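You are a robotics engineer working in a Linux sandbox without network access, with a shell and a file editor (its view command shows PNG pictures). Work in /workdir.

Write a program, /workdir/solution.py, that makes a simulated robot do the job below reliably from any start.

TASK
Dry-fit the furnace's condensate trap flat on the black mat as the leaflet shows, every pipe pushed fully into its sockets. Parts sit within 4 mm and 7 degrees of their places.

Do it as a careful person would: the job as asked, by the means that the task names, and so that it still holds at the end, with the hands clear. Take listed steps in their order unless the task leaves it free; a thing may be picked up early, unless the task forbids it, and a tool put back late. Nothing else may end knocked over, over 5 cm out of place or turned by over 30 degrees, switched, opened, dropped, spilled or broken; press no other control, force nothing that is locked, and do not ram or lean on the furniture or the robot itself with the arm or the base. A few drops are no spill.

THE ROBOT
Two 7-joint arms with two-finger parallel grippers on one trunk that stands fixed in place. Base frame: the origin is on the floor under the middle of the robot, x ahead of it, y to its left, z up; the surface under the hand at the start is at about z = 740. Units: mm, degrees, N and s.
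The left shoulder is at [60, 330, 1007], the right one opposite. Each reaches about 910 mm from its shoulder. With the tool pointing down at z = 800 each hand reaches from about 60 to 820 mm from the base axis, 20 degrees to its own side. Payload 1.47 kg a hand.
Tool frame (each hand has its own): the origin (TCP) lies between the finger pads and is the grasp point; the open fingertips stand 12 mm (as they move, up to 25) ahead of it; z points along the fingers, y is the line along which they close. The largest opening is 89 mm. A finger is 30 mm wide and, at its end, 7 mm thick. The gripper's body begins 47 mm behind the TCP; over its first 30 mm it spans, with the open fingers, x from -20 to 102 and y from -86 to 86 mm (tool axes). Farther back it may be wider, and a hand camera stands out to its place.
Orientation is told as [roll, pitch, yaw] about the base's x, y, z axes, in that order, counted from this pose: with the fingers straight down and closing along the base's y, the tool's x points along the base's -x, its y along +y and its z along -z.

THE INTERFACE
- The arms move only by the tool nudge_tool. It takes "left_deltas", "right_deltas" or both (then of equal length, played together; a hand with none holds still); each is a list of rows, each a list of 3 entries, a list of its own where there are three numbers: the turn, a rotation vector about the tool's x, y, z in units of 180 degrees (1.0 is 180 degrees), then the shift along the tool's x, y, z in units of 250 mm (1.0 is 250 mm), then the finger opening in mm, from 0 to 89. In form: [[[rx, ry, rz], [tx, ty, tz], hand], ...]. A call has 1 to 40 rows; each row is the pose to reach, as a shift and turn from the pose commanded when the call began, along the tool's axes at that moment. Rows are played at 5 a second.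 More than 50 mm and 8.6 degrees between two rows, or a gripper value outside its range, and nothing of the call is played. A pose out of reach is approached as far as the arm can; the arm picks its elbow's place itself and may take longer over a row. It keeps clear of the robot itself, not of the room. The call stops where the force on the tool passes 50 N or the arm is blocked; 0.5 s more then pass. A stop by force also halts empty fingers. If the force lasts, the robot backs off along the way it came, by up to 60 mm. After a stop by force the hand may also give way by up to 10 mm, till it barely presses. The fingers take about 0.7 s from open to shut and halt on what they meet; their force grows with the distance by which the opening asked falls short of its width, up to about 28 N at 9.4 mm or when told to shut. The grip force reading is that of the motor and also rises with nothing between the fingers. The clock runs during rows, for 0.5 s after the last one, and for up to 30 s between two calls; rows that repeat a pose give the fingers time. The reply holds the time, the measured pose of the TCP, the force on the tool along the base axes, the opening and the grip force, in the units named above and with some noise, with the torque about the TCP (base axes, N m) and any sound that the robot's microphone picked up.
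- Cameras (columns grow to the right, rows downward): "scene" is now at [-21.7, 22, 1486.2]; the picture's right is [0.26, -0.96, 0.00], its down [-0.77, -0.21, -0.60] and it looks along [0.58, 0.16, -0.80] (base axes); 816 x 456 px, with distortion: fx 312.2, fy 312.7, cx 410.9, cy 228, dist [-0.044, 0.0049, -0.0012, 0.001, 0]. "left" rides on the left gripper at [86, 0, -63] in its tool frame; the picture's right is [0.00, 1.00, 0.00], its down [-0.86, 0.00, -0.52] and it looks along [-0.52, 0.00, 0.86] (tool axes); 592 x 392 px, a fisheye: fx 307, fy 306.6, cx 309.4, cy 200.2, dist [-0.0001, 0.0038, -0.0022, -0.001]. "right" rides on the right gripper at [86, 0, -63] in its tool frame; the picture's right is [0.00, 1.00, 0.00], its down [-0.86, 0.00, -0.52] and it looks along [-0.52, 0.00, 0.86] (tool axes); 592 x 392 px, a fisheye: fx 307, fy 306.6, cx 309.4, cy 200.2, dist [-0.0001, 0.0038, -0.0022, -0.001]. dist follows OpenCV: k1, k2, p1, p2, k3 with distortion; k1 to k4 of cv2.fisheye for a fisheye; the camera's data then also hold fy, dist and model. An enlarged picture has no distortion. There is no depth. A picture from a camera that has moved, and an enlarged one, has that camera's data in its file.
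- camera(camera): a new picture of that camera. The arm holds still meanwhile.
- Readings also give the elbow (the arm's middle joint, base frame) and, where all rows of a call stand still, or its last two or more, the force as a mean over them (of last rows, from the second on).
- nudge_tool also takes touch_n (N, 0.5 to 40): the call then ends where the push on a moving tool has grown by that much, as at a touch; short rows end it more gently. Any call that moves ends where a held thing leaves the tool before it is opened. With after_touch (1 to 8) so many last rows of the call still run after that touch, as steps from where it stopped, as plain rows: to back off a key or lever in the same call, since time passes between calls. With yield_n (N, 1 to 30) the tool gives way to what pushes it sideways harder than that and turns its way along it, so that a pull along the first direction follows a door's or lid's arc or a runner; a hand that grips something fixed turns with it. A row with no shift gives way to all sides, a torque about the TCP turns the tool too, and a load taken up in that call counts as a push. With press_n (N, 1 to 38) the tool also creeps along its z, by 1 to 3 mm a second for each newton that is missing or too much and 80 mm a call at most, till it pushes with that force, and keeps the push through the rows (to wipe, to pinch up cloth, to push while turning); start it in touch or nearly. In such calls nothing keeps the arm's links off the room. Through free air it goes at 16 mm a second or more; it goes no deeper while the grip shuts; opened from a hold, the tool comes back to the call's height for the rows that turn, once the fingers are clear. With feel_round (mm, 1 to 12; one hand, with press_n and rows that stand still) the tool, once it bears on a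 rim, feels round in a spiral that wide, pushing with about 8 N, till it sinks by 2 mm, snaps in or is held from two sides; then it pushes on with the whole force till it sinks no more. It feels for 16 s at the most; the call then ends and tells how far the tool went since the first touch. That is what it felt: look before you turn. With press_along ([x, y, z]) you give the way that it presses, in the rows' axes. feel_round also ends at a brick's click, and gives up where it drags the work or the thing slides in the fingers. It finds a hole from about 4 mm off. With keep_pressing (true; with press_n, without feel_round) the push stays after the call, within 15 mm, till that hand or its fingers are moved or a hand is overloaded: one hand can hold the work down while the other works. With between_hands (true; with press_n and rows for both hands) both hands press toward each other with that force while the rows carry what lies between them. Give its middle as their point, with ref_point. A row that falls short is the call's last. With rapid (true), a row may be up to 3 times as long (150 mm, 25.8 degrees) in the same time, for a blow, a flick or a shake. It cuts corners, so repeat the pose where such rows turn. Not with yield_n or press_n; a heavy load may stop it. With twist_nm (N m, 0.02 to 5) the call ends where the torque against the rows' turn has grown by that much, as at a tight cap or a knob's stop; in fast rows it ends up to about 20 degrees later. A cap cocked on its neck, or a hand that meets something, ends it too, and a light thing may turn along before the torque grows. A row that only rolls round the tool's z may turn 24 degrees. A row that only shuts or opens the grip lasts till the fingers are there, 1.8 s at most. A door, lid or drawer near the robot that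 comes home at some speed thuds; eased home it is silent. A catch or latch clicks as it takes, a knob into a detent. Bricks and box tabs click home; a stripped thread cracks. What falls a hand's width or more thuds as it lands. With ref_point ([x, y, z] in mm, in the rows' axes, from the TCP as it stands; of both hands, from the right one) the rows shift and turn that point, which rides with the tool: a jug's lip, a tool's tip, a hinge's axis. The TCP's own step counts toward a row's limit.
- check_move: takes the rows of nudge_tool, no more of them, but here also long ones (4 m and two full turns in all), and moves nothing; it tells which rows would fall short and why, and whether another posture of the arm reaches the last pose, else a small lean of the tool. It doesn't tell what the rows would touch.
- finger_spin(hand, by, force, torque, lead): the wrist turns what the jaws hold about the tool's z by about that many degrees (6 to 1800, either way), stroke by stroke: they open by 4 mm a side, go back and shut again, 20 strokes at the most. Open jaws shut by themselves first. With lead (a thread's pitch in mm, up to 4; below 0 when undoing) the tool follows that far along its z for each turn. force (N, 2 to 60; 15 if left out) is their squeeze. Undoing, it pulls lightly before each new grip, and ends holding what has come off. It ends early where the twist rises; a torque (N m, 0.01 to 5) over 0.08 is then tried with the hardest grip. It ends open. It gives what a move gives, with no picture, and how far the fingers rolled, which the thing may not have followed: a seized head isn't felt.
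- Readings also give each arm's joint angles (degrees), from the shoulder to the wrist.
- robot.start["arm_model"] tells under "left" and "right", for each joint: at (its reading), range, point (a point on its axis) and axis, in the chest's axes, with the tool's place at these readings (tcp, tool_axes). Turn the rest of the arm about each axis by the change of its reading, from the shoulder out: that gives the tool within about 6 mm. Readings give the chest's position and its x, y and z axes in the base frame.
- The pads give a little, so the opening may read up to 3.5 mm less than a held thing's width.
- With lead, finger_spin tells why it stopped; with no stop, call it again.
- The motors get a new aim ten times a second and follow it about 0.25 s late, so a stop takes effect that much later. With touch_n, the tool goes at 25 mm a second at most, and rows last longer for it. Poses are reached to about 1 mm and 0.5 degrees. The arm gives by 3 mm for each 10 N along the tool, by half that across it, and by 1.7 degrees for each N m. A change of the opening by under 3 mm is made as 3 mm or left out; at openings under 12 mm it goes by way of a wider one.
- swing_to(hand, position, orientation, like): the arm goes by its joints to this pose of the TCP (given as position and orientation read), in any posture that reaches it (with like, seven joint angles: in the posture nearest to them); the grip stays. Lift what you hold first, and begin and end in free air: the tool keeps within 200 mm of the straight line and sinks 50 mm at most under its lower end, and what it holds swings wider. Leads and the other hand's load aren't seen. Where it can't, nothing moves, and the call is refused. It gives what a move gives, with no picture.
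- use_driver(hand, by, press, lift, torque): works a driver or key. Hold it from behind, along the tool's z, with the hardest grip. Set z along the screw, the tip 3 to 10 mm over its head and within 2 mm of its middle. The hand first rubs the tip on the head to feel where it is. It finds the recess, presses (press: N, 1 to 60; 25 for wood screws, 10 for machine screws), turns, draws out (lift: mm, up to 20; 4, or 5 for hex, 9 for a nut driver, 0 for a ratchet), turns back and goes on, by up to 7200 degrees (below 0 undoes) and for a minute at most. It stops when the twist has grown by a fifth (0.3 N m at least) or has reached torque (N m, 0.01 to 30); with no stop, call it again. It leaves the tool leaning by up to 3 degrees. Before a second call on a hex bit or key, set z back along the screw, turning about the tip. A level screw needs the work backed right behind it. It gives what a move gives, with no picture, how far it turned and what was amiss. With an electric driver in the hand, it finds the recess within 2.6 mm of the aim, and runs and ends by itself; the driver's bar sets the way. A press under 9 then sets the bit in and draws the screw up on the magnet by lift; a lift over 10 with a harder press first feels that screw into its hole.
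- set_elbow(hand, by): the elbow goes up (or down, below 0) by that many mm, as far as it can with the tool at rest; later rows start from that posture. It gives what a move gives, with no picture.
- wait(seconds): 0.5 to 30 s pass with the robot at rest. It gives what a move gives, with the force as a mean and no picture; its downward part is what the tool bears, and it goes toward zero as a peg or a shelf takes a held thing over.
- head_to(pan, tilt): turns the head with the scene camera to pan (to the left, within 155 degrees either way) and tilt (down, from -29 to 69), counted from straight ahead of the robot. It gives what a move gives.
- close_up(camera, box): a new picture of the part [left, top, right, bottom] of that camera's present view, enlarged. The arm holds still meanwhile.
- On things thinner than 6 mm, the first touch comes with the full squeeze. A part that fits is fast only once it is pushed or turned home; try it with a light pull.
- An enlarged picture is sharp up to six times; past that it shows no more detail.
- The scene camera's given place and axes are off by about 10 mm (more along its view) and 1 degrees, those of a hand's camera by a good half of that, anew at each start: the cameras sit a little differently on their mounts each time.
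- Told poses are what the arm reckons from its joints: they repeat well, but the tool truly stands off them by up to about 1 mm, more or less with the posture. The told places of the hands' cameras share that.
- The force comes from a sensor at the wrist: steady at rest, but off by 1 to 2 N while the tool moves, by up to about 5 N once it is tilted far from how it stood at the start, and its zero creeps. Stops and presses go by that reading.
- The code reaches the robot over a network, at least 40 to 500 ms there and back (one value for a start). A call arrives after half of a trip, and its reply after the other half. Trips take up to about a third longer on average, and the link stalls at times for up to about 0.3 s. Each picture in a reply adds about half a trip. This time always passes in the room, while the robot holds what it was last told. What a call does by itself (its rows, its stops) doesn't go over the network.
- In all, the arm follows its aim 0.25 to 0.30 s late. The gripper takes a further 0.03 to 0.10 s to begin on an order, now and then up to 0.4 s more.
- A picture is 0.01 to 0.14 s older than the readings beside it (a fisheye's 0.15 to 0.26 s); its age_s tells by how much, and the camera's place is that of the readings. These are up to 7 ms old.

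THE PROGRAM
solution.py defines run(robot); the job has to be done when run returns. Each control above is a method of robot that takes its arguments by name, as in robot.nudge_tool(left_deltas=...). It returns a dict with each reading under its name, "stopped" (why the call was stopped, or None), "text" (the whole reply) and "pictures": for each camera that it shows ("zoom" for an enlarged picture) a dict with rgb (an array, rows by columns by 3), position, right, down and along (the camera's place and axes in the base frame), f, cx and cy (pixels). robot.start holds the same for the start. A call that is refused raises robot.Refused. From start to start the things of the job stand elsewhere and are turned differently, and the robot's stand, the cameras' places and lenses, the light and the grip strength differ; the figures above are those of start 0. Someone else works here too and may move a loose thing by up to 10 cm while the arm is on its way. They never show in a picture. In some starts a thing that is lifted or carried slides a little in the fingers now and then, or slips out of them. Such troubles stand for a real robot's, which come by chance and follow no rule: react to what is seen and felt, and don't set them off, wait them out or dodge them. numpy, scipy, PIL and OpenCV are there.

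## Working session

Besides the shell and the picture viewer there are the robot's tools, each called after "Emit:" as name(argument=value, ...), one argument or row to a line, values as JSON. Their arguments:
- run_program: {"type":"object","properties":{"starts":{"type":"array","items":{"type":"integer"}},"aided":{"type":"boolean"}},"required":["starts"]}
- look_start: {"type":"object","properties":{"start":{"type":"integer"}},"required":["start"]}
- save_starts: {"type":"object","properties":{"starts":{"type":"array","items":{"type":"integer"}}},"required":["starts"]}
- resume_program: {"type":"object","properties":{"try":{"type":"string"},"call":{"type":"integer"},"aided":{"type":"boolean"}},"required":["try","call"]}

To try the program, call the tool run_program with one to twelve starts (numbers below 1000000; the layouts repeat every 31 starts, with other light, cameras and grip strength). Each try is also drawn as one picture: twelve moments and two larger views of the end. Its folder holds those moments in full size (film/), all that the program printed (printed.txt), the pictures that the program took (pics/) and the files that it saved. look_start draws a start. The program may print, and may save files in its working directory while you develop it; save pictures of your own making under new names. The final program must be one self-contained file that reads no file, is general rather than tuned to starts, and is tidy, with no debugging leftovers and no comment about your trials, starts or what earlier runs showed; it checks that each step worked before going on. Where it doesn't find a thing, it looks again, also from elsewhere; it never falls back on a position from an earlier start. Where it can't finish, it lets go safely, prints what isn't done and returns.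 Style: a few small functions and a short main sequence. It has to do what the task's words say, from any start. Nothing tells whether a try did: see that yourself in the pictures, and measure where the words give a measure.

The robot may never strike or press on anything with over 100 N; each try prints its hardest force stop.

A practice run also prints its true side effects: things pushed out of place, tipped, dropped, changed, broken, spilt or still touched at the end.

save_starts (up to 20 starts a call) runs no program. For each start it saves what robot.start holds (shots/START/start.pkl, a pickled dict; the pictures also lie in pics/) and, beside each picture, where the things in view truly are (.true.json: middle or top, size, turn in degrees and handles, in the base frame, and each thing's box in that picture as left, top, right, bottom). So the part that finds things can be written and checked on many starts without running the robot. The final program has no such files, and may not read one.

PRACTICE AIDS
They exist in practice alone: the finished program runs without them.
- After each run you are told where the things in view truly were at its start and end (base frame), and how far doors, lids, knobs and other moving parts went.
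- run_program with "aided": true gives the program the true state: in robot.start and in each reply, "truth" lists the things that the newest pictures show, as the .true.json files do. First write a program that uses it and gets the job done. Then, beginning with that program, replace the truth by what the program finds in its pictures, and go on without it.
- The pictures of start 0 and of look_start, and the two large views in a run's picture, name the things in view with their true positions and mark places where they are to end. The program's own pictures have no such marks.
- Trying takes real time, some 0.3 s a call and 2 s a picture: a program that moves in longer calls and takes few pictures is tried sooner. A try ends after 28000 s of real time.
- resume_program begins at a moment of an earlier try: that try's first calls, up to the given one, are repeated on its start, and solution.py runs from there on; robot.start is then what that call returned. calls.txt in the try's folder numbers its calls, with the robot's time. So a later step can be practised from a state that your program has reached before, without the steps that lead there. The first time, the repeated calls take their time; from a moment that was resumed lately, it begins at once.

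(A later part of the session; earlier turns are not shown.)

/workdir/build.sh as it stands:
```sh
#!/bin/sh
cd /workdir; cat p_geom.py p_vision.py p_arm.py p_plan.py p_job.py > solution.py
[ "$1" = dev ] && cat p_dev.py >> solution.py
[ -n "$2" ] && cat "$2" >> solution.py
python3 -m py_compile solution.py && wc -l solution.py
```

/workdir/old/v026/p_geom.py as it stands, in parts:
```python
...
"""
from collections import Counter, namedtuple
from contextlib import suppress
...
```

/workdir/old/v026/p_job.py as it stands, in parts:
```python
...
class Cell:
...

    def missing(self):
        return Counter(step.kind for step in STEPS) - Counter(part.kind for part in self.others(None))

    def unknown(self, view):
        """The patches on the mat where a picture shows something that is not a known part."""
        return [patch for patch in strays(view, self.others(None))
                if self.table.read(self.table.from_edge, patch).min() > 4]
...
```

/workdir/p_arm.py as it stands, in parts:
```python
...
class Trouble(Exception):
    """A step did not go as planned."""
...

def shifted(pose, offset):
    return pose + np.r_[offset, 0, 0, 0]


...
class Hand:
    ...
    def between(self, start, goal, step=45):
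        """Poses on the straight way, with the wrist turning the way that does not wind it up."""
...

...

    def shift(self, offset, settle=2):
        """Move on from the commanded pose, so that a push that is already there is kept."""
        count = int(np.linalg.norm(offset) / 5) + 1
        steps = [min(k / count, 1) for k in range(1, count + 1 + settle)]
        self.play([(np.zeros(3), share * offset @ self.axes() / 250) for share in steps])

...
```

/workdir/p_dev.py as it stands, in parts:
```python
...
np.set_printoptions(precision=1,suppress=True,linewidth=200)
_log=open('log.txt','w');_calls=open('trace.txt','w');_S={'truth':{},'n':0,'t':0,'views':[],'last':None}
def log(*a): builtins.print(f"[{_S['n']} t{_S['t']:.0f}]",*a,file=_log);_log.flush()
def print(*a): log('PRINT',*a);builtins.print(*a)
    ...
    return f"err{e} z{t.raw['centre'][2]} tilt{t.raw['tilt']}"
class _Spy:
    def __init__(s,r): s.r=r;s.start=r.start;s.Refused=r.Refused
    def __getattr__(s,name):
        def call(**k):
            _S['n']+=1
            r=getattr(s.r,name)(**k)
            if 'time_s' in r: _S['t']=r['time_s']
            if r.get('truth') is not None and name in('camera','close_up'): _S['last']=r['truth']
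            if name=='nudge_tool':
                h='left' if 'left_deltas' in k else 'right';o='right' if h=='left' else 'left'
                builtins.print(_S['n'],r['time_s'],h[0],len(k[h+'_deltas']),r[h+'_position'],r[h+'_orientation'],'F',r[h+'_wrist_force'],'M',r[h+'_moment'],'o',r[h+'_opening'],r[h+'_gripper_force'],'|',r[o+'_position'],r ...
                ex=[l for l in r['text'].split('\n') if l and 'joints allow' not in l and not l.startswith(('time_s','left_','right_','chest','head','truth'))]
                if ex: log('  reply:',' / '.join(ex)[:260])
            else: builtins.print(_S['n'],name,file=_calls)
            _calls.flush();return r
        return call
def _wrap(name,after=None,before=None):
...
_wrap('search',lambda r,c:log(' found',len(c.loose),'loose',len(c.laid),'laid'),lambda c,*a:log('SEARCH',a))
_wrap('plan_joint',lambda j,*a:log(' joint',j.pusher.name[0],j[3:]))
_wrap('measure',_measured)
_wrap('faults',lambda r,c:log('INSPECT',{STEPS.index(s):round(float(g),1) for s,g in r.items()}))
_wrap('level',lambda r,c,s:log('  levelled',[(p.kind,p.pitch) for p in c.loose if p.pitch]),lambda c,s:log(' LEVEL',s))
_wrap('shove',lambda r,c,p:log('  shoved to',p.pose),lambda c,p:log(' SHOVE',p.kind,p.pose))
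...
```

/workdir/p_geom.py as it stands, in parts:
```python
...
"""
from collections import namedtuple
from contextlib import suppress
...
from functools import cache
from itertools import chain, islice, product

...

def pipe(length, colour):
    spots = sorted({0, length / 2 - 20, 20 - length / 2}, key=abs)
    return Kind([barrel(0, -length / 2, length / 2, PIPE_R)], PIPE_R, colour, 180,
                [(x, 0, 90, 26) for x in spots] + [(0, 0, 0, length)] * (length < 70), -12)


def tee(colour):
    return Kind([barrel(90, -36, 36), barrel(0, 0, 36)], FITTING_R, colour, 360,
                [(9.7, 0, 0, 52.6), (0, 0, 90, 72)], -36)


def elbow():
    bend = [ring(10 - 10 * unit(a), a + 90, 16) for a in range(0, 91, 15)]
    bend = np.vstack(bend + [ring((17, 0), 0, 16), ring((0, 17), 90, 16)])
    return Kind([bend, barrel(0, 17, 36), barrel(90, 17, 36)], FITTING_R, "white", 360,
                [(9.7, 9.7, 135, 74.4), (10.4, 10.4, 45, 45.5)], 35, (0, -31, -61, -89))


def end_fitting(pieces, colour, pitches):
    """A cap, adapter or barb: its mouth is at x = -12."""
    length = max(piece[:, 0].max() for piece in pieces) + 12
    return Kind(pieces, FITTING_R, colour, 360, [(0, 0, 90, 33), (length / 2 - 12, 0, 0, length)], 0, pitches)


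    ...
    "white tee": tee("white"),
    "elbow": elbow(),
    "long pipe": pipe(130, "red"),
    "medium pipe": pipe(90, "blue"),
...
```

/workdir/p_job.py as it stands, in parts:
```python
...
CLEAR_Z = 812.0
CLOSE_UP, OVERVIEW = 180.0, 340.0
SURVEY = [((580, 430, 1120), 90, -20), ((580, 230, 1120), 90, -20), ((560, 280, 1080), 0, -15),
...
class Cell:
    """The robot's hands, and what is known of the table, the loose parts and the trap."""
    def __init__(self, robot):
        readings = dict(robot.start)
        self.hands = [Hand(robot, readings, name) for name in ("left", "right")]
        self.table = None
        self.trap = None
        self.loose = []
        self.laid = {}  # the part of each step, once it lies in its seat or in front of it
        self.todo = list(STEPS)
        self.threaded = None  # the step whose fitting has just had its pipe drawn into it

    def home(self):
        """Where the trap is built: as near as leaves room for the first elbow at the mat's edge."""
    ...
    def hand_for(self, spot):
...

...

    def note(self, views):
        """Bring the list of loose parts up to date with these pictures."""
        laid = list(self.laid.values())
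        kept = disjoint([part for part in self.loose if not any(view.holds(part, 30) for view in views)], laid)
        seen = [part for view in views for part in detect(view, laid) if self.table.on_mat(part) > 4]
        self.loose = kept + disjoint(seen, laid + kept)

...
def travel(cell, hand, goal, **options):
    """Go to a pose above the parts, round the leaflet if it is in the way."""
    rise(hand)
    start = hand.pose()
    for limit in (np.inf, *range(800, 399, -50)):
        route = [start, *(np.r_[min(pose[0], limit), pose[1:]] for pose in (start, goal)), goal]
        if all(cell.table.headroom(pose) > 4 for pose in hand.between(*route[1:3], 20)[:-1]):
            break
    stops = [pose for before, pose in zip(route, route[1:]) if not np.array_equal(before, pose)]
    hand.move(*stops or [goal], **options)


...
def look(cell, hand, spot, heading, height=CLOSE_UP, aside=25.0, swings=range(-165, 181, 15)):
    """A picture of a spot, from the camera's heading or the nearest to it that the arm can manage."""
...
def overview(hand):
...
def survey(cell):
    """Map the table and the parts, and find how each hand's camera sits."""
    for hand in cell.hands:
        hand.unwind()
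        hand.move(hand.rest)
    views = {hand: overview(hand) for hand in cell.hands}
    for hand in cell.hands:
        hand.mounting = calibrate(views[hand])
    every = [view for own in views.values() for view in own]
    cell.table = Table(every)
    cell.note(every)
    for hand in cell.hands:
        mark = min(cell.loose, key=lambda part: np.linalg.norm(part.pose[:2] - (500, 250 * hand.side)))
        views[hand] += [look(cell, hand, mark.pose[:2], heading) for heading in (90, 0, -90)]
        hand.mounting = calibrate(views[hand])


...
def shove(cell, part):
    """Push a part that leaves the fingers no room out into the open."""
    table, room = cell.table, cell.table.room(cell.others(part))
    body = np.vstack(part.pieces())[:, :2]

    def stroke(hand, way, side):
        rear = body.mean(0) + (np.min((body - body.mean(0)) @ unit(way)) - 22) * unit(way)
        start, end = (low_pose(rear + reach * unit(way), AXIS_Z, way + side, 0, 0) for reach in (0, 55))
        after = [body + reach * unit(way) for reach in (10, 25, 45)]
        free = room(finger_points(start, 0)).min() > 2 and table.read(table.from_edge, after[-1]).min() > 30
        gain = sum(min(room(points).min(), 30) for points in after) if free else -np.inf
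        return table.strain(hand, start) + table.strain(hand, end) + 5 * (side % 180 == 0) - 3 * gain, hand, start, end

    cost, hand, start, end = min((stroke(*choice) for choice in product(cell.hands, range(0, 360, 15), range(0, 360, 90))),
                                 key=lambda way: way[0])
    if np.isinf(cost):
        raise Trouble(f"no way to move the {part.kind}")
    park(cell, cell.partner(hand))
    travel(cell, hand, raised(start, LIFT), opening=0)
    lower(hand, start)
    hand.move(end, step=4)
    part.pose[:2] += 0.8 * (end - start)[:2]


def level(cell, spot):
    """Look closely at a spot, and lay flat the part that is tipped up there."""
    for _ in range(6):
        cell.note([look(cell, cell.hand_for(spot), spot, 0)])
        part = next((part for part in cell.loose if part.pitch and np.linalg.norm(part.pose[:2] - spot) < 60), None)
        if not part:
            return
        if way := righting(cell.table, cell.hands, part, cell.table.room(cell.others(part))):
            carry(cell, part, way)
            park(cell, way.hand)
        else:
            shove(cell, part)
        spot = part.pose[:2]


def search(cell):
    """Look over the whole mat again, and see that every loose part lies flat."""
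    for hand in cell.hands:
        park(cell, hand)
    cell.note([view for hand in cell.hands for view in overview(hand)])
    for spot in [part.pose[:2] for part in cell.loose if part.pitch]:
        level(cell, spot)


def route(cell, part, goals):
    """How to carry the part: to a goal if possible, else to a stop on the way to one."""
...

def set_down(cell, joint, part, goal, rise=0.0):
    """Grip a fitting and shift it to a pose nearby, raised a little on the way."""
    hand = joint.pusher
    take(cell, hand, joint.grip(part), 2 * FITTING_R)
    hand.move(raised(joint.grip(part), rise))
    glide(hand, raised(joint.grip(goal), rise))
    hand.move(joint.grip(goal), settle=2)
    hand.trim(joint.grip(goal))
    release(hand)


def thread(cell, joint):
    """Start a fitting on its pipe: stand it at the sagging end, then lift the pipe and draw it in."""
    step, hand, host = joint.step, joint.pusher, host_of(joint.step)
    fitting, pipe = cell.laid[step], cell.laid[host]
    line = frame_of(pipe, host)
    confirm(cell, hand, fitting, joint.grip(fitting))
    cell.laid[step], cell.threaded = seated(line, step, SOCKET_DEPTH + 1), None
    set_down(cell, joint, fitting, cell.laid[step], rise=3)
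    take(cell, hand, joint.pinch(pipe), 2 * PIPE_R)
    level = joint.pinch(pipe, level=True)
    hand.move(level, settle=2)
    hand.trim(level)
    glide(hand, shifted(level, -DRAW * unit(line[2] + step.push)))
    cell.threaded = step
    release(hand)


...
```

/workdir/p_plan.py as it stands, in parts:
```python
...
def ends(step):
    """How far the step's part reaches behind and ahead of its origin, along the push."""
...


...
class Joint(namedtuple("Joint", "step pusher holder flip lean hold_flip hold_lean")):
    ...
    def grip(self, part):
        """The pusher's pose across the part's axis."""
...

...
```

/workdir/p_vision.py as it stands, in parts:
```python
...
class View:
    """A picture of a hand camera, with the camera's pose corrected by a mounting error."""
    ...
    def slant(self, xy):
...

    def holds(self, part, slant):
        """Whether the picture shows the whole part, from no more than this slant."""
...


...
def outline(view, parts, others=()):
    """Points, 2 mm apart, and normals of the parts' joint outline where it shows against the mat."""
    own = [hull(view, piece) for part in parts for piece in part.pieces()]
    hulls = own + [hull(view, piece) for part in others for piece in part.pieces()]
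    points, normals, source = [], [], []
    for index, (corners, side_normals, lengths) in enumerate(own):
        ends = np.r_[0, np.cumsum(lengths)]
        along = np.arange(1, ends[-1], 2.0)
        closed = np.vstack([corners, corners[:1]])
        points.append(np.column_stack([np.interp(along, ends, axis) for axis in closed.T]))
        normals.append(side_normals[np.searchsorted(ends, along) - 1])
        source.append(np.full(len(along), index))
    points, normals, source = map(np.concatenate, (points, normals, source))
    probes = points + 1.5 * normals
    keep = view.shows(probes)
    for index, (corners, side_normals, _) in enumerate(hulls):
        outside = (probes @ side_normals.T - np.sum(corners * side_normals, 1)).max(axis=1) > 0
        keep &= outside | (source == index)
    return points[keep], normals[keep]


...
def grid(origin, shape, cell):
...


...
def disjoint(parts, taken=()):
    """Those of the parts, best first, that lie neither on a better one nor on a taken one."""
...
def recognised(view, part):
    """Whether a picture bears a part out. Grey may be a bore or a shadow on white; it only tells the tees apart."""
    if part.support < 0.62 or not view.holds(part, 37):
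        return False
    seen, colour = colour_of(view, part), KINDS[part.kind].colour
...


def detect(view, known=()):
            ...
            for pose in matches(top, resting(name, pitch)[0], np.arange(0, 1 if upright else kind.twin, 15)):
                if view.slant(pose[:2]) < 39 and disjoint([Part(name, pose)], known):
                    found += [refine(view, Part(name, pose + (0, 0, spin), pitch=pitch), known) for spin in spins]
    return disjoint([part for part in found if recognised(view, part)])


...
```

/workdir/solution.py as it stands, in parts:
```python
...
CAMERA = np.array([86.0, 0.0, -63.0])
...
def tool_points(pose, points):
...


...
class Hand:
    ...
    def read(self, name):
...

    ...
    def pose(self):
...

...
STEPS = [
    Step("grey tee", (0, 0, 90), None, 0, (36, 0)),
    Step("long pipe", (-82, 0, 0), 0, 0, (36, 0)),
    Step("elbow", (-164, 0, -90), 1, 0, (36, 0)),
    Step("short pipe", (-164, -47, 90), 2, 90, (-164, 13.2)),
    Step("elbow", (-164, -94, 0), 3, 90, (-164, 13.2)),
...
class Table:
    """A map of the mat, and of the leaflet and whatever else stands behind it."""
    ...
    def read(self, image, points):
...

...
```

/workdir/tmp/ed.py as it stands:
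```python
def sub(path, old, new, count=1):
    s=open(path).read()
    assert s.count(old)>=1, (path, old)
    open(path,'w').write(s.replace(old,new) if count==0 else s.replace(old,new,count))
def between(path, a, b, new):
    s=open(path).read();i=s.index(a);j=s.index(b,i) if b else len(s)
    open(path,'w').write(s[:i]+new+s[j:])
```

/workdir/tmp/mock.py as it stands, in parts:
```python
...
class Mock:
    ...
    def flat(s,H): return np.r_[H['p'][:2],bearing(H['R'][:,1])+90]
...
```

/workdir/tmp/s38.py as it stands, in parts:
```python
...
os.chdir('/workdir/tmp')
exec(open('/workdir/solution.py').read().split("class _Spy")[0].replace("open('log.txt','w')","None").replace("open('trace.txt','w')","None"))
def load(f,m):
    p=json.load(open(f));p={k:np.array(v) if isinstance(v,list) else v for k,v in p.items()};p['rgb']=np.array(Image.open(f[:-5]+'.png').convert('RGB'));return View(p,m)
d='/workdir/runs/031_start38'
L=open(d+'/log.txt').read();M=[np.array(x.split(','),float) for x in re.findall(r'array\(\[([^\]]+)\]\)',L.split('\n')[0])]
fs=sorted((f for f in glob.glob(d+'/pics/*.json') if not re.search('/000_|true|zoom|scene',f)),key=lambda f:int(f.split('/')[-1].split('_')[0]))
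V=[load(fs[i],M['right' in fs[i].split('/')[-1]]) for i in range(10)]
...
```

View /workdir/tmp/m.png

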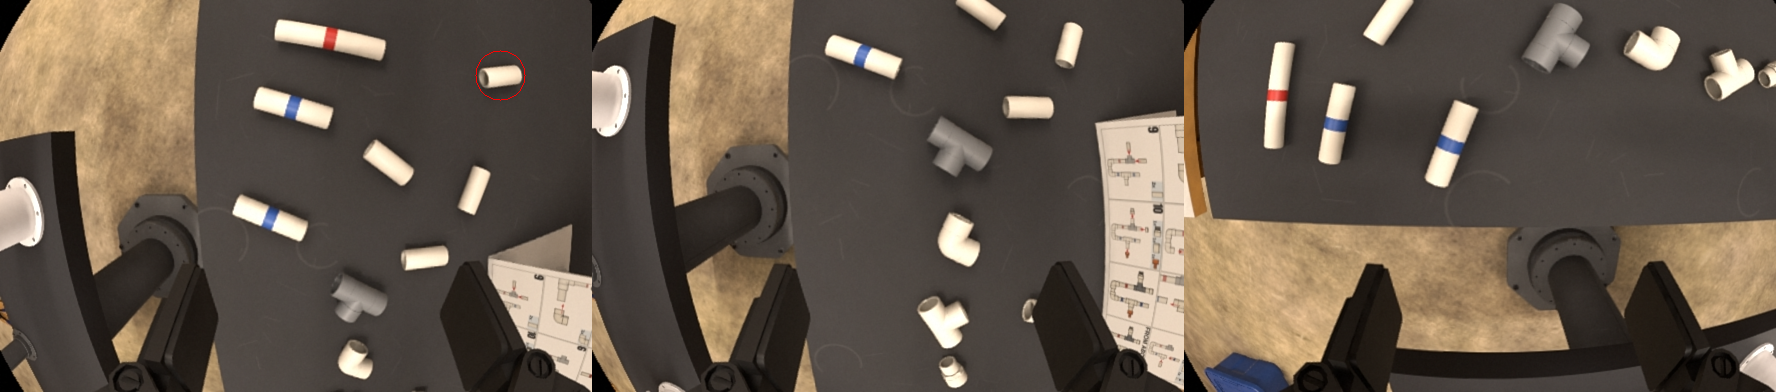

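```bash
cd /workdir && export OMP_NUM_THREADS=1 && python3 - <<'E'
import pickle,numpy as np
np.set_printoptions(precision=0,suppress=True,linewidth=200)
V=pickle.load(open('runs/031_start38/views.pkl','rb'))
last=None
for v in V[:75]:
    s=sorted((k,tuple(np.round(p[:2]).astype(int).tolist())) for k,p in v['loose'] if k=='short pipe')
    key=[(int(a/20),int(b/20)) for _,(a,b) in s],len(v['loose'])+len(v['laid'])
    if key!=last: print(v['n'],key[1],[p for _,p in s])
    last=key
print([(k,p) for k,p in V[0]['loose']])
E
grep -n "STEP 9" -A40 runs/031_start38/log.txt | grep -v TRUE | cut -c1-170 | head -40
```

```text
28 14 [(670, 402), (729, 277), (794, 369)]
83 13 [(670, 402), (729, 277), (794, 369)]
85 14 [(670, 402), (729, 277), (794, 369)]
238 14 [(670, 402), (793, 369)]
486 14 [(670, 402)]
594 14 []
[('long pipe', array([598., 553., 169.])), ('white tee', array([628., -16.,  31.])), ('grey tee', array([641., 227., 240.])), ('medium pipe', array([554., 467., 163.])), ('medium pipe', array([526., 333., 158.])), ('elbow', array([631., 103., 335.])), ('elbow', array([ 572., -306.,  170.])), ('short pipe', array([794., 369.,  70.])), ('short pipe', array([670., 402., 145.])), ('barb', array([ 663., -215.,  273.])), ('short pipe', array([729., 277.,   5.])), ('adapter', array([ 658., -120.,  117.])), ('cap', array([768.,  -6., -14.])), ('cap', array([816., 524., 101.]))]
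161:[579 t1300] STEP 9 short pipe
162-[579 t1300]  joint l (180, 16, 0, 9)
163-[581 t1305]  examine l short pipe [669.6 401.9 145.2]  s1.00 err[-0.4 -0.1  0.2] z753.0 tilt90
164-[581 t1305]  carry l short pipe  w 26 [669.6 401.9 767.5 325.2   0. ] -> [645.4 122.2 767.5 271.4   0. ]
165-[583 t1309]   confirm l short pipe lean 0 slant 36 d [-0.2  0.1  0.1] s0.98 m196 p0 err[-0.4 -0.1  0.2] z753.0 tilt90
166-[594 t1332]   measure l H178 trap [647.   45.8   1.5] | 0:-1.3,0.0,-0.1 9:29.6,0.0,0.1
168-[596 t1336]   confirm l short pipe lean 16 slant 51 d [-0.1 -1.2 -0. ] s1.00 m179 p0 err[ 0.1  0.4 -0.4] z753.0 tilt90
169-[615 t1372]   squeezed: pusher 2.7 holder 4.8 N, holder at -0.3
170-[620 t1383]   push_home ok
171-[623 t1387]   measure l H338 trap [646.2  45.6   1.8] | 0:-0.3,-0.6,0.1 1:-0.3,-0.3,-0.4 2:-0.2,0.6,-0.9 3:-0.6,0.0,0.2 4:0.5,0.2,0.0 5:-0.2,0.0,0.4 6:-0.0,-0.7,0.5 7
173-[625 t1394]   measure l H177 trap [646.7  45.9   1.9] | 0:-0.2,-0.6,-0.0 1:-0.2,-0.3,-0.4 9:0.0,0.1,0.4
175-[625 t1394] STEP 10 short pipe
176-[625 t1394]  joint l (180, -8, 0, 9)
177-[625 t1394] SEARCH ()
178-[649 t1452]  found 4 loose 10 laid
179-[649 t1452] TROUBLE in join the short pipe is not to be seen
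180-[649 t1452] SEARCH ()
181-[671 t1533]  found 4 loose 10 laid
182-[671 t1533] STEP 10 short pipe
183-[671 t1533]  joint l (180, -8, 0, 9)
184-[671 t1533] SEARCH ()
185-[693 t1611]  found 4 loose 10 laid
186-[693 t1611] TROUBLE in join the short pipe is not to be seen
187-[693 t1611] SEARCH ()
188-[715 t1686]  found 4 loose 10 laid
189-[715 t1686] STEP 10 short pipe
190-[715 t1686]  joint l (180, -8, 0, 9)
191-[715 t1686] SEARCH ()
192-[737 t1764]  found 4 loose 10 laid
193-[737 t1764] TROUBLE in join the short pipe is not to be seen
194-[737 t1764] SEARCH ()
195-[759 t1844]  found 4 loose 10 laid
196-[759 t1844] STEP 10 short pipe
197-[759 t1844]  joint l (180, -8, 0, 9)
198-[759 t1844] SEARCH ()
199-[781 t1925]  found 4 loose 10 laid
200-[781 t1925] TROUBLE in join the short pipe is not to be seen
201-[781 t1925] SEARCH ()
```

```bash
cd /workdir && export OMP_NUM_THREADS=1 && python3 - <<'E'
import sys;sys.path.insert(0,'tmp')
from ed import *
sub('p_geom.py',"from collections import namedtuple","from collections import Counter, namedtuple")
sub('p_geom.py',"from itertools import chain, islice, product","from itertools import chain, cycle, islice, product")
sub('p_vision.py',"not view.holds(part, 37):","not view.holds(part, 45):")
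sub('p_vision.py',"if view.slant(pose[:2]) < 39 and","if view.slant(pose[:2]) < 45 and")
sub('p_vision.py',"""    return disjoint([part for part in found if recognised(view, part)])
""","""    found = disjoint([part for part in found if recognised(view, part)])
    return [part for part in found if view.holds(part, 37)]
""")
sub('p_job.py',"""        self.threaded = None  # the step whose fitting has just had its pipe drawn into it
""","""        self.threaded = None  # the step whose fitting has just had its pipe drawn into it
        self.headings = cycle((0, 90, -90))  # each sweep looks from another side
""")
sub('p_job.py',"""    def note(self, views):""","""    def missing(self):
        \"\"\"The kinds of part that are still needed and have not been seen.\"\"\"
        needed = Counter(step.kind for step in STEPS if step not in self.laid)
        return needed - Counter(part.kind for part in self.loose)

    def note(self, views):""")
sub('p_job.py',"CLOSE_UP, OVERVIEW = 180.0, 340.0","CLOSE_UP, SWEEP, OVERVIEW = 180.0, 270.0, 340.0")
sub('p_job.py','''def search(cell):
    """Look over the whole mat again, and see that every loose part lies flat."""
    for hand in cell.hands:
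        park(cell, hand)
    cell.note([view for hand in cell.hands for view in overview(hand)])
''','''def sweep(cell):
    """Look at the mat spot by spot, as far as the arms reach, till no part is missing."""
    table, heading = cell.table, next(cell.headings)
    spots = grid(np.array([table.near_edge + 60, -600]), (3, 9), 150).swapaxes(0, 1).reshape(-1, 2)[::-1]
    for spot in spots[table.read(table.from_edge, spots) > 0]:
        if cell.missing():
            with suppress(Trouble):
                cell.note([look(cell, cell.hand_for(spot), spot, heading, SWEEP)])


def search(cell):
    """Look over the whole mat again, and see that every loose part lies flat."""
    for hand in cell.hands:
        park(cell, hand)
    cell.note([view for hand in cell.hands for view in overview(hand)])
    sweep(cell)
''')
sub('p_dev.py',"_wrap('plan_joint'","_wrap('sweep',lambda r,c:None,lambda c:c.missing() and log('SWEEP for',dict(c.missing())))\n_wrap('plan_joint'")
E
./build.sh dev; cat > tmp/surv.py <<'E'
"""surv.py RUNGLOB: the survey's detections against the truth, and the sweep's coverage"""
import sys,glob,pickle,json,re,os,time
from PIL import Image
os.chdir('/workdir/tmp')
exec(open('/workdir/solution.py').read().split("class _Spy")[0].replace("open('log.txt','w')","None").replace("open('trace.txt','w')","None"))
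def load(f,m):
    p=json.load(open(f));p={k:np.array(v) if isinstance(v,list) else v for k,v in p.items()};p['rgb']=np.array(Image.open(f[:-5]+'.png').convert('RGB'));return View(p,m)
class R: start={}
for d in sys.argv[1:]:
    d='/workdir/runs/'+d
    L=open(d+'/log.txt').read();M=[np.array(x.split(','),float) for x in re.findall(r'array\(\[([^\]]+)\]\)',L.split('\n')[0])]
    fs=sorted((f for f in glob.glob(d+'/pics/*.json') if not re.search('/000_|true|zoom|scene',f)),key=lambda f:int(f.split('/')[-1].split('_')[0]))
    V=[load(fs[i],M['right' in fs[i].split('/')[-1]]) for i in range(10)]
    c=Cell(R);c.table=Table(V);t0=time.process_time();c.note(V);dt=time.process_time()-t0
    eyes=[];fail=[]
    park=lambda *a:None
    def travel(cell,hand,pose,**k): eyes.append(tool_points(pose,CAMERA))
    Hand.picture=lambda s:None
    miss=dict(c.missing());n=len(c.loose);c.note=lambda v:None;c.loose=[];sweep(c)
    E_=np.array(eyes);P=grid(np.array([c.table.near_edge+20,-700]),(26,71),20).reshape(-1,2)
    P=P[(c.table.read(c.table.from_edge,P)>20)&(np.hypot(P[:,0]-60,np.abs(P[:,1])-330)<840)]
    sl=np.degrees(np.arctan2(np.linalg.norm(P[:,None]-E_[:,:2],axis=2).min(1),SWEEP))
    builtins.print(d[-8:],n,'missing',miss,'%.0fs'%dt,'| sweep',len(eyes),'looks, uncovered',(sl>35).sum(),'of',len(P),P[np.argmax(sl)],'%.0f'%sl.max(),flush=True)
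E
(python3 tmp/surv.py 031_start{38,1,10,11,14,33} > tmp/f1.txt 2>&1 & python3 tmp/surv.py 031_start{34,35,36,40,43,46} > tmp/f2.txt 2>&1; wait); cat tmp/f1.txt tmp/f2.txt
```

```text
1567 solution.py
_start38 13 missing {'short pipe': 1} 30s | sweep 24 looks, uncovered 0 of 1286 [587.5 700. ] 25
1_start1 14 missing {} 32s | sweep 23 looks, uncovered 0 of 1430 [847.5 180. ] 34
_start10 14 missing {} 29s | sweep 24 looks, uncovered 0 of 1514 [847.5 560. ] 33
_start11 14 missing {} 33s | sweep 26 looks, uncovered 0 of 1491 [ 897.5 -380. ] 29
_start14 14 missing {} 37s | sweep 26 looks, uncovered 0 of 1542 [ 797.5 -700. ] 32
_start33 14 missing {} 33s | sweep 26 looks, uncovered 0 of 1475 [ 847.5 -520. ] 29
_start34 14 missing {} 30s | sweep 24 looks, uncovered 0 of 1353 [587.5 700. ] 25
_start35 14 missing {} 32s | sweep 24 looks, uncovered 0 of 1499 [ 847.5 -540. ] 31
_start36 14 missing {} 32s | sweep 26 looks, uncovered 0 of 1522 [800. 700.] 32
_start40 14 missing {} 33s | sweep 24 looks, uncovered 0 of 1342 [587.5 700. ] 25
_start43 14 missing {} 33s | sweep 26 looks, uncovered 0 of 1409 [ 530. -580.] 26
_start46 14 missing {} 33s | sweep 24 looks, uncovered 0 of 1424 [ 847.5 -540. ] 31
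```

View /workdir/runs/031_start40/film.png

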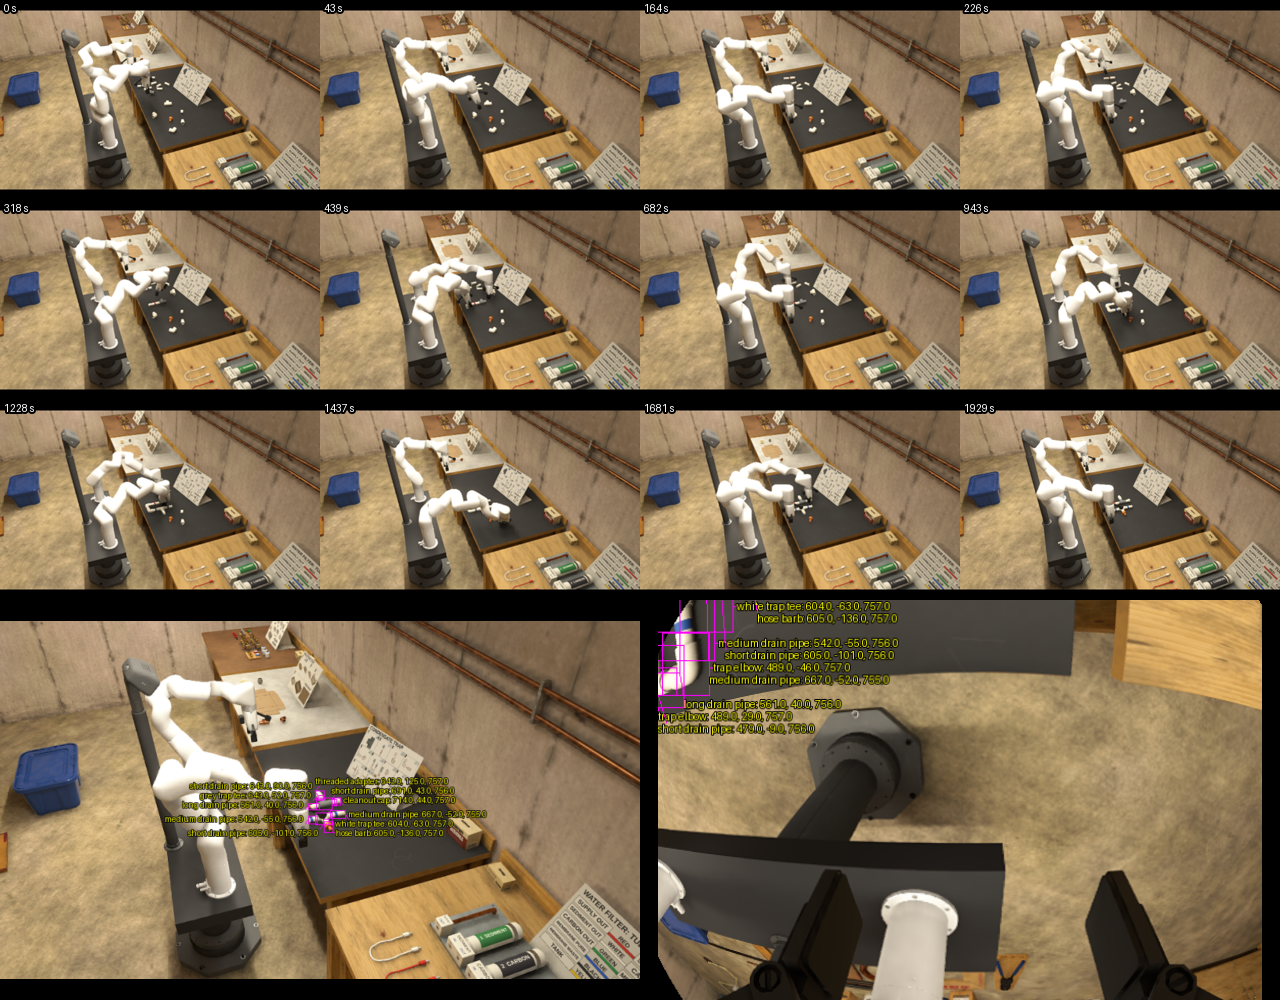

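```bash
cd /workdir && grep -n "has caught" -B14 -A22 runs/031_start35/log.txt | cut -c1-200; echo; grep -c "push_home ok" runs/031_start*/log.txt | tr '\n' ' '; echo; grep -c "thread ok" runs/031_start*/log.txt | tr '\n' ' '
```

```text
184-[634 t1534]      TRUE worst 7.1 G-frame 7.3 frame err [-0.4  2.2  0.3] | 0:-0.0,0.3,0 1:-0.0,0.8,-1z756 2:0.7,1.3,0 3:-0.6,-0.1,0z756 4:-0.9,0.5,0 5:0.2,-0.7,0z756 6:0.2,-0.6,0 7:7.1,-0.4,44z755 8
185-[636 t1538]   confirm l short pipe lean 0 slant 39 d [-0.4 -0.3  0.2] s1.00 m179 p0 err[-1.2  1.9 -0.2] z753.0 tilt90
186-[652 t1575]   squeezed: pusher 3.5 holder 3.8 N, holder at -1.7
187-[657 t1588]   push_home ok
188-[660 t1593]   measure l H336 trap [549.8  48.4   0. ] | 0:0.0,0.3,-0.1 1:0.0,0.1,0.0 2:-0.1,0.3,0.1 3:-0.3,0.2,-0.0 4:0.2,-0.2,-0.2 5:0.2,0.2,-0.1 6:-0.0,0.3,0.1 7:6.7,-0.0,-0.3 8:-0.5,0.0,0.4 9:5
189-[660 t1593]      TRUE worst 7.9 G-frame 8.3 frame err [-1.1  1.4 -0.2] | 0:-0.0,0.2,-0 1:-0.0,0.3,-0z756 2:-0.3,0.3,-0 3:-0.6,0.1,-0z756 4:-0.9,0.0,-0 5:-0.3,-0.3,-0z756 6:-0.3,0.2,-0 7:7.9,0.5,47
190-[662 t1600]   measure l H177 trap [550.8  48.4   0.2] | 0:0.5,-0.1,-0.0 8:-0.3,-0.3,1.1 9:4.2,0.5,-2.1 10:0.1,0.3,-0.3
191-[662 t1600]      TRUE worst 7.9 G-frame 8.3 frame err [-0.2  1.4 -0. ] | 0:-0.0,0.2,-0 1:-0.0,0.3,-0z756 2:-0.3,0.3,-0 3:-0.6,0.1,-0z756 4:-0.9,0.0,-0 5:-0.3,-0.3,-0z756 6:-0.3,0.2,-0 7:7.9,0.5,47
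192-[662 t1600] STEP 11 adapter
193-[662 t1600]  joint l (180, 16, 0, 9)
194-[662 t1600] STEP 9 short pipe
195-[662 t1600]  joint l (180, 16, 0, 9)
196-[664 t1606]   measure l H176 trap [549.9  48.5   0.3] | 0:0.1,0.0,-0.3 1:0.1,0.4,-0.2 9:6.0,0.5,-1.0 10:-0.2,0.0,0.4
197-[664 t1606]      TRUE worst 7.9 G-frame 8.3 frame err [-1.   1.5  0. ] | 0:-0.0,0.2,-0 1:-0.0,0.3,-0z756 2:-0.3,0.3,-0 3:-0.6,0.1,-0z756 4:-0.9,0.0,-0 5:-0.3,-0.3,-0z756 6:-0.3,0.2,-0 7:7.9,0.5,47
198:[675 t1632] TROUBLE in push_home what the left hand holds has caught
199-[682 t1646] SEARCH ()
200-[704 t1700]  found 3 loose 11 laid
201-[704 t1700] STEP 11 adapter
202-[704 t1700]  joint l (180, 16, 0, 9)
203-[704 t1700] STEP 9 short pipe
204-[704 t1700]  joint l (180, 16, 0, 9)
205-[706 t1735]   measure l H176 trap [549.   49.3   0.5] | 0:0.2,0.0,-0.2 1:0.2,0.2,-0.0 9:4.6,0.3,-0.9 10:4.5,-0.6,1.8
206-[706 t1735]      TRUE worst 7.9 G-frame 8.4 frame err [-1.4  2.1  0.1] | 0:0.5,0.2,-0 1:1.5,0.4,-0z756 2:1.2,0.7,-0 3:-1.0,0.8,1z756 4:-0.1,0.6,1 5:-0.1,-0.5,-0z756 6:-0.1,0.2,-0 7:7.9,0.5,48z755 
207-[723 t1769]   squeezed: pusher 6.0 holder 9.8 N, holder at 0.8
208-[728 t1780]   push_home ok
209-[731 t1785]   measure l H337 trap [549.6  47.   -0.1] | 0:1.4,-1.2,0.8 1:1.4,-0.7,-1.1 2:2.1,0.6,-0.3 3:-0.6,1.5,1.8 4:-0.4,0.1,1.3 5:-0.1,-1.0,-0.4 6:0.4,-1.0,-0.1 7:5.3,-0.5,0.2 8:0.0,-1.2,0.5 9
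210-[731 t1785]      TRUE worst 6.4 G-frame 7.8 frame err [-0.9  1.8 -0.1] | 0:1.4,-1.0,1 1:1.6,-0.3,-1z756 2:2.1,1.6,-1 3:-0.7,1.6,2z756 4:-0.7,-0.1,2 5:0.4,-1.7,0z756 6:0.4,-1.4,0 7:6.3,-0.4,49z755 
211-[733 t1793]   measure l H177 trap [550.   47.4   0. ] | 0:1.7,-1.7,0.5 1:1.7,-0.8,-1.5 9:-0.7,-2.2,0.8 10:4.6,0.6,1.9
212-[733 t1793]      TRUE worst 6.4 G-frame 7.8 frame err [-0.6  2.1  0. ] | 0:1.4,-1.0,1 1:1.6,-0.3,-1z756 2:2.1,1.6,-1 3:-0.7,1.6,2z756 4:-0.7,-0.1,2 5:0.4,-1.7,0z756 6:0.4,-1.4,0 7:6.3,-0.4,49z755 
213-[736 t1802]  examine r adapter [ 508.6 -310.2  331.9]  s0.95 err[-17.6   9.7 179.9] z757.0 tilt90
214-[736 t1802]  carry r adapter  w 33 [ 508.6 -310.2  767.   331.9    0. ] -> [549.9 147.4 767.   90.    0. ]
215-[738 t1807]   confirm r adapter lean 0 slant 36 d [ 0.4 -0.2 -0.4] s0.94 m178 p0 err[-17.6   9.7 179.9] z757.0 tilt90
216-[756 t1847]   measure l H179 trap [549.8  47.4  -0. ] | 0:1.7,-1.7,0.7 1:1.7,-0.9,-1.4 9:-1.7,-2.3,0.6 10:4.7,0.6,2.1 11:28.3,-0.6,-0.1
217-[756 t1847]      TRUE worst 6.4 G-frame 7.8 frame err [-0.8  2.2 -0. ] | 0:1.4,-1.0,1 1:1.6,-0.3,-1z756 2:2.1,1.6,-1 3:-0.7,1.6,2z756 4:-0.7,-0.1,2 5:0.4,-1.7,0z756 6:0.4,-1.4,0 7:6.3,-0.4,49z755 
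218-[758 t1852]   confirm l adapter lean 16 slant 47 d [-0.7 -0.2 -0.2] s0.94 m168 p0 err[ -0.8 -19.7 179.9] z757.0 tilt90
219-[774 t1882]   thread ok
220-[777 t1887]   measure l H337 trap [548.3  49.2   0.9] | 0:0.4,3.6,1.0 1:0.4,1.6,1.3 2:1.7,0.8,-0.5 3:-0.8,1.4,1.0 4:0.2,-0.4,2.7 5:0.4,-0.4,-0.8 6:0.5,0.7,-0.9 7:6.8,0.4,-1.4 8:-0.2,1.3,-0.6 9:3.6

runs/031_start1/log.txt:18 runs/031_start10/log.txt:18 runs/031_start11/log.txt:19 runs/031_start14/log.txt:17 runs/031_start33/log.txt:16 runs/031_start34/log.txt:17 runs/031_start35/log.txt:17 runs/031_start36/log.txt:15 runs/031_start38/log.txt:9 runs/031_start40/log.txt:16 runs/031_start43/log.txt:19 runs/031_start46/log.txt:18 
runs/031_start1/log.txt:6 runs/031_start10/log.txt:6 runs/031_start11/log.txt:6 runs/031_start14/log.txt:6 runs/031_start33/log.txt:6 runs/031_start34/log.txt:6 runs/031_start35/log.txt:6 runs/031_start36/log.txt:6 runs/031_start38/log.txt:3 runs/031_start40/log.txt:6 runs/031_start43/log.txt:6 runs/031_start46/log.txt:6 
```

```bash
cd /workdir && ./build.sh && awk 'length>120{print FILENAME": "FNR": "length}' p_geom.py p_vision.py p_arm.py p_plan.py p_job.py; python3 -m pyflakes solution.py 2>&1 | head; python3 - <<'E'
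import ast,re,collections
s=open('/workdir/solution.py').read();t=ast.parse(s)
names=[]
for n in ast.walk(t):
    if isinstance(n,(ast.FunctionDef,ast.ClassDef)): names.append(n.name)
for n in t.body:
    if isinstance(n,ast.Assign):
        for x in ast.walk(n.targets[0]):
            if isinstance(x,ast.Name): names.append(x.id)
    if isinstance(n,(ast.Import,ast.ImportFrom)): names+=[a.asname or a.name for a in n.names]
print('once:',[n for n in names if len(re.findall(r'\b'+n+r'\b',s))==1])
F=[(n.end_lineno-n.lineno+1,n.name) for n in ast.walk(t) if isinstance(n,ast.FunctionDef)]
print(len(F),sorted(F)[::-1][:14])
top={n.name for n in t.body if isinstance(n,ast.FunctionDef)}
for f in ast.walk(t):
    if isinstance(f,ast.FunctionDef):
        loc={a.arg for a in f.args.args}|{x.id for x in ast.walk(f) if isinstance(x,ast.Name) and isinstance(x.ctx,ast.Store)}
        if loc&top: print('shadow',f.name,loc&top)
E
```

```text
1458 solution.py
p_job.py: 232: 123
python3.13: No module named pyflakes
once: []
162 [(24, 'fit'), (24, 'calibrate'), (22, 'shove'), (22, 'plan_joint'), (21, 'join'), (20, '__init__'), (19, 'outline'), (17, 'stage'), (17, 'run'), (17, 'push_home'), (16, 'measure'), (16, 'carry'), (15, 'thread'), (15, 'survey')]
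shadow outline {'ends'}
shadow top_view {'level'}
shadow shifted {'offset'}
shadow travel {'route'}
shadow set_down {'rise'}
shadow thread {'pipe', 'level'}
shadow lay_first {'tee'}
shadow shift {'offset'}
shadow pinch {'pipe', 'level'}
```

```bash
cd /workdir && python3 - <<'E'
import sys,re;sys.path.insert(0,'tmp')
from ed import *
s=open('p_geom.py').read()
s=s.replace('def pipe(length','def pipe_kind(length').replace('": pipe(','": pipe_kind(').replace('def tee(','def tee_kind(').replace('": tee(','": tee_kind(').replace('def elbow(','def elbow_kind(').replace('": elbow(','": elbow_kind(').replace('end_fitting(','end_kind(')
open('p_geom.py','w').write(s)
sub('p_vision.py',"""        ends = np.r_[0, np.cumsum(lengths)]
        along = np.arange(1, ends[-1], 2.0)""","""        marks = np.r_[0, np.cumsum(lengths)]
        along = np.arange(1, marks[-1], 2.0)""")
sub('p_vision.py',"np.interp(along, ends, axis)","np.interp(along, marks, axis)")
sub('p_vision.py',"np.searchsorted(ends, along)","np.searchsorted(marks, along)")
sub('p_arm.py',"""def shifted(pose, offset):
    return pose + np.r_[offset, 0, 0, 0]""","""def shifted(pose, by):
    return pose + np.r_[by, 0, 0, 0]""")
sub('p_arm.py',"def shift(self, offset, settle=2):","def shift(self, by, settle=2):")
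sub('p_arm.py',"np.linalg.norm(offset) / 5","np.linalg.norm(by) / 5")
sub('p_arm.py',"share * offset @","share * by @")
sub('p_job.py',"""        route = [start, *(""","""        path = [start, *(""")
sub('p_job.py',"hand.between(*route[1:3], 20)","hand.between(*path[1:3], 20)")
sub('p_job.py',"zip(route, route[1:])","zip(path, path[1:])")
sub('p_job.py',"def level(cell, spot):","def lay_flat(cell, spot):")
sub('p_job.py',"        level(cell, spot)","        lay_flat(cell, spot)")
sub('p_dev.py',"_wrap('level',","_wrap('lay_flat',")
sub('p_job.py',"part, goal, rise=0.0):","part, goal, lift=0.0):")
sub('p_job.py',"joint.grip(part), rise))","joint.grip(part), lift))")
sub('p_job.py',"joint.grip(goal), rise))","joint.grip(goal), lift))")
sub('p_job.py',"cell.laid[step], rise=3)","cell.laid[step], lift=3)")
sub('p_job.py',"""    cost, hand, start, end = min((stroke(*choice) for choice in product(cell.hands, range(0, 360, 15), range(0, 360, 90))),
                                 key=lambda way: way[0])
""","""    strokes = (stroke(*choice) for choice in product(cell.hands, range(0, 360, 15), range(0, 360, 90)))
    cost, hand, start, end = min(strokes, key=lambda way: way[0])
""")
sub('p_job.py',"""    cell.note(every)
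    for hand in cell.hands:
        mark""","""    cell.note(every)
    if not cell.loose:
        raise Trouble("no part is to be seen")
    for hand in cell.hands:
        mark""")
E
./build.sh dev && grep -n "level\b" p_*.py | cut -c1-120 | head -20; export OMP_NUM_THREADS=1; (timeout 560 python3 tmp/mock.py 2 > tmp/f1.txt 2>&1 & timeout 560 python3 tmp/mock.py 5 > tmp/f2.txt 2>&1; wait); tail -n 5 tmp/f1.txt tmp/f2.txt | cut -c1-200; grep -h "TROUBLE\|SWEEP\|Trace\|Error" tmp/mock/{2,5}/log.txt | cut -c1-150 | head -20
```

```text
1569 solution.py
p_job.py:486:    level = joint.pinch(pipe, level=True)
p_job.py:487:    hand.move(level, settle=2)
p_job.py:488:    hand.trim(level)
p_job.py:489:    glide(hand, shifted(level, -DRAW * unit(line[2] + step.push)))
p_plan.py:26:PINCH_AT = 22.0  # how far behind its free end a pipe is gripped to tip it level
p_plan.py:166:    """The best way to tip a part level and lay it down close by. One that stands on end has no direction.
p_plan.py:230:    def pinch(self, pipe, level=False):
p_plan.py:231:        """The pusher's grip behind the free end of the host pipe: as it sags, or with the pipe tipped lev
p_plan.py:235:        slope = level * min(PLAY, (FITTING_R - PIPE_R) / (front - rear))
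p_vision.py:39:        """Where the rays through the points meet the level z."""
p_vision.py:162:    level = np.percentile(light[shown], 30)
p_vision.py:163:    mat = np.where(shown, np.minimum(light, 1.5 * level), level) * 100 / level
p_vision.py:164:    mat = cv2.medianBlur(mat.astype(np.uint8), 45) * level / 100
==> tmp/f1.txt <==

==> tmp/f2.txt <==
MOCK 5 OK 14 t1574 edge 401 [854.8  85.5  -8.6] {' carry': 15}
[578 t1061] TROUBLE in plan_joint the hands cannot both get at the joint
[604 t1122] TROUBLE in plan_joint the hands cannot both get at the joint
[628 t1176] TROUBLE in plan_joint the hands cannot both get at the joint
[652 t1230] TROUBLE in plan_joint the hands cannot both get at the joint
[676 t1284] TROUBLE in plan_joint the hands cannot both get at the joint
[700 t1338] TROUBLE in plan_joint the hands cannot both get at the joint
[724 t1392] TROUBLE in plan_joint the hands cannot both get at the joint
[748 t1446] TROUBLE in plan_joint the hands cannot both get at the joint
```

```bash
cd /workdir; grep -n "leaflet\|edge" tmp/mock.py | cut -c1-220 | head; grep "survey\|STEP\|joint\|measure" tmp/mock/2/log.txt | cut -c1-120 | sed -n '1p;60,80p'; python3 - <<'E'
import pickle,glob,re
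D={}
for d in sorted(glob.glob('/workdir/runs/02[347]_start*')): D[int(d.split('start')[1])]=d
for k,d in sorted(D.items()):
    lf=next(t for v in pickle.load(open(d+'/views.pkl','rb')) for t in v['truth'] or [] if 'leaflet' in t['name'])
    e=float(re.search(r'edge ([\d.]+)',open(d+'/log.txt').read()).group(1))
    print(k,e,lf['centre'][:2],lf['yaw']+90,'depth',lf['centre'][0]-e,end=' | ')
E
```

```text
11:        s.edge=rng.uniform(280,430);s.foot=np.array([s.edge+rng.uniform(345,480),rng.uniform(-100,260),rng.uniform(-20,20)])
17:                p=Part(st.kind,np.array([s.edge+rng.uniform(55,far),y,rng.uniform(-180,180)]));P=np.vstack(p.pieces())
18:                if P[:,0].min()>s.edge+12 and s.leaf(P).min()>25 and min(np.hypot(p.pose[0]-60,p.pose[1]-330*k) for k in(1,-1))<805 and all(s.dist(p,o)>22 for o in s.parts): break
61:            if s.leaf(B).min()<0: log('MOCK leaflet hit',h,ps)
89:            if P[:,0].min()>s.edge+8 and s.leaf(P).min()>15 and all(s.dist(q,u)>1 for u in s.parts if u is not q): return
90:            q.pose=q.pose+np.r_[rng.normal(0,8,2)+0.03*(np.array([s.edge+200,0])-q.pose[:2]),0]
98:        poly(loop(np.array([(s.edge,-600,740),(1100,-600,740),(1100,720,740),(s.edge,720,740)],float)),(55,55,56))
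119:builtins.print('MOCK',seed,'OK' if all(E) else 'FAIL',sum(E),'t%.0f'%robot.t,'edge %.0f'%robot.edge,robot.foot,{k:L.count(k) for k in('leaflet hit','out of reach','hands close','landed','slip out','moved','TROUBLE','
[42 t96] survey edge 320.0 14 parts [array([-6.1, -9.7,  7.2,  0. ,  0.6,  0. ]), array([-3. ,  1.9, -0.5, -0.5, -0.4,  
[547 t1006]   measure l H170 trap [540.   45.1   0.2] | 0:-0.0,-0.1,-0.1 1:-0.0,0.0,-0.2 9:29.9,0.1,-0.0
[576 t1058]   measure l H330 trap [540.   45.    0.2] | 0:0.1,0.0,-0.2 1:0.1,0.0,0.2 2:0.0,0.0,0.0 3:-0.0,-0.2,-1.8 4:0.
[578 t1061]   measure l H170 trap [540.   45.1   0.2] | 0:0.0,-0.0,-0.1 1:0.0,0.1,-0.1 9:0.0,-0.0,-0.0
[578 t1061] STEP 10 short pipe
[578 t1061] TROUBLE in plan_joint the hands cannot both get at the joint
[604 t1122] STEP 10 short pipe
[604 t1122] TROUBLE in plan_joint the hands cannot both get at the joint
[628 t1176] STEP 10 short pipe
[628 t1176] TROUBLE in plan_joint the hands cannot both get at the joint
[652 t1230] STEP 10 short pipe
[652 t1230] TROUBLE in plan_joint the hands cannot both get at the joint
[676 t1284] STEP 10 short pipe
[676 t1284] TROUBLE in plan_joint the hands cannot both get at the joint
[700 t1338] STEP 10 short pipe
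[700 t1338] TROUBLE in plan_joint the hands cannot both get at the joint
[724 t1392] STEP 10 short pipe
[724 t1392] TROUBLE in plan_joint the hands cannot both get at the joint
[748 t1446] STEP 10 short pipe
[748 t1446] TROUBLE in plan_joint the hands cannot both get at the joint
0 327.5 [887.0, 259.0] -9.0 depth 559.5 | 1 327.5 [773.0, -31.0] 1.0 depth 445.5 | 2 327.5 [839.0, -67.0] -17.0 depth 511.5 | 3 427.5 [1011.0, 82.0] 5.0 depth 583.5 | 4 327.5 [885.0, 118.0] 12.0 depth 557.5 | 5 280.0 [826.0, 12.0] 0.0 depth 546.0 | 6 327.5 [889.0, -9.0] -12.0 depth 561.5 | 7 427.5 [983.0, 85.0] 14.0 depth 555.5 | 8 327.5 [908.0, 43.0] 13.0 depth 580.5 | 9 427.5 [1000.0, 107.0] 13.0 depth 572.5 | 10 327.5 [870.0, 62.0] -16.0 depth 542.5 | 11 377.5 [934.0, -131.0] 17.0 depth 556.5 | 12 427.5 [980.0, 10.0] 16.0 depth 552.5 | 13 327.5 [909.0, 254.0] -7.0 depth 581.5 | 14 280.0 [856.0, 47.0] -6.0 depth 576.0 | 15 327.5 [833.0, 49.0] 15.0 depth 505.5 | 
```

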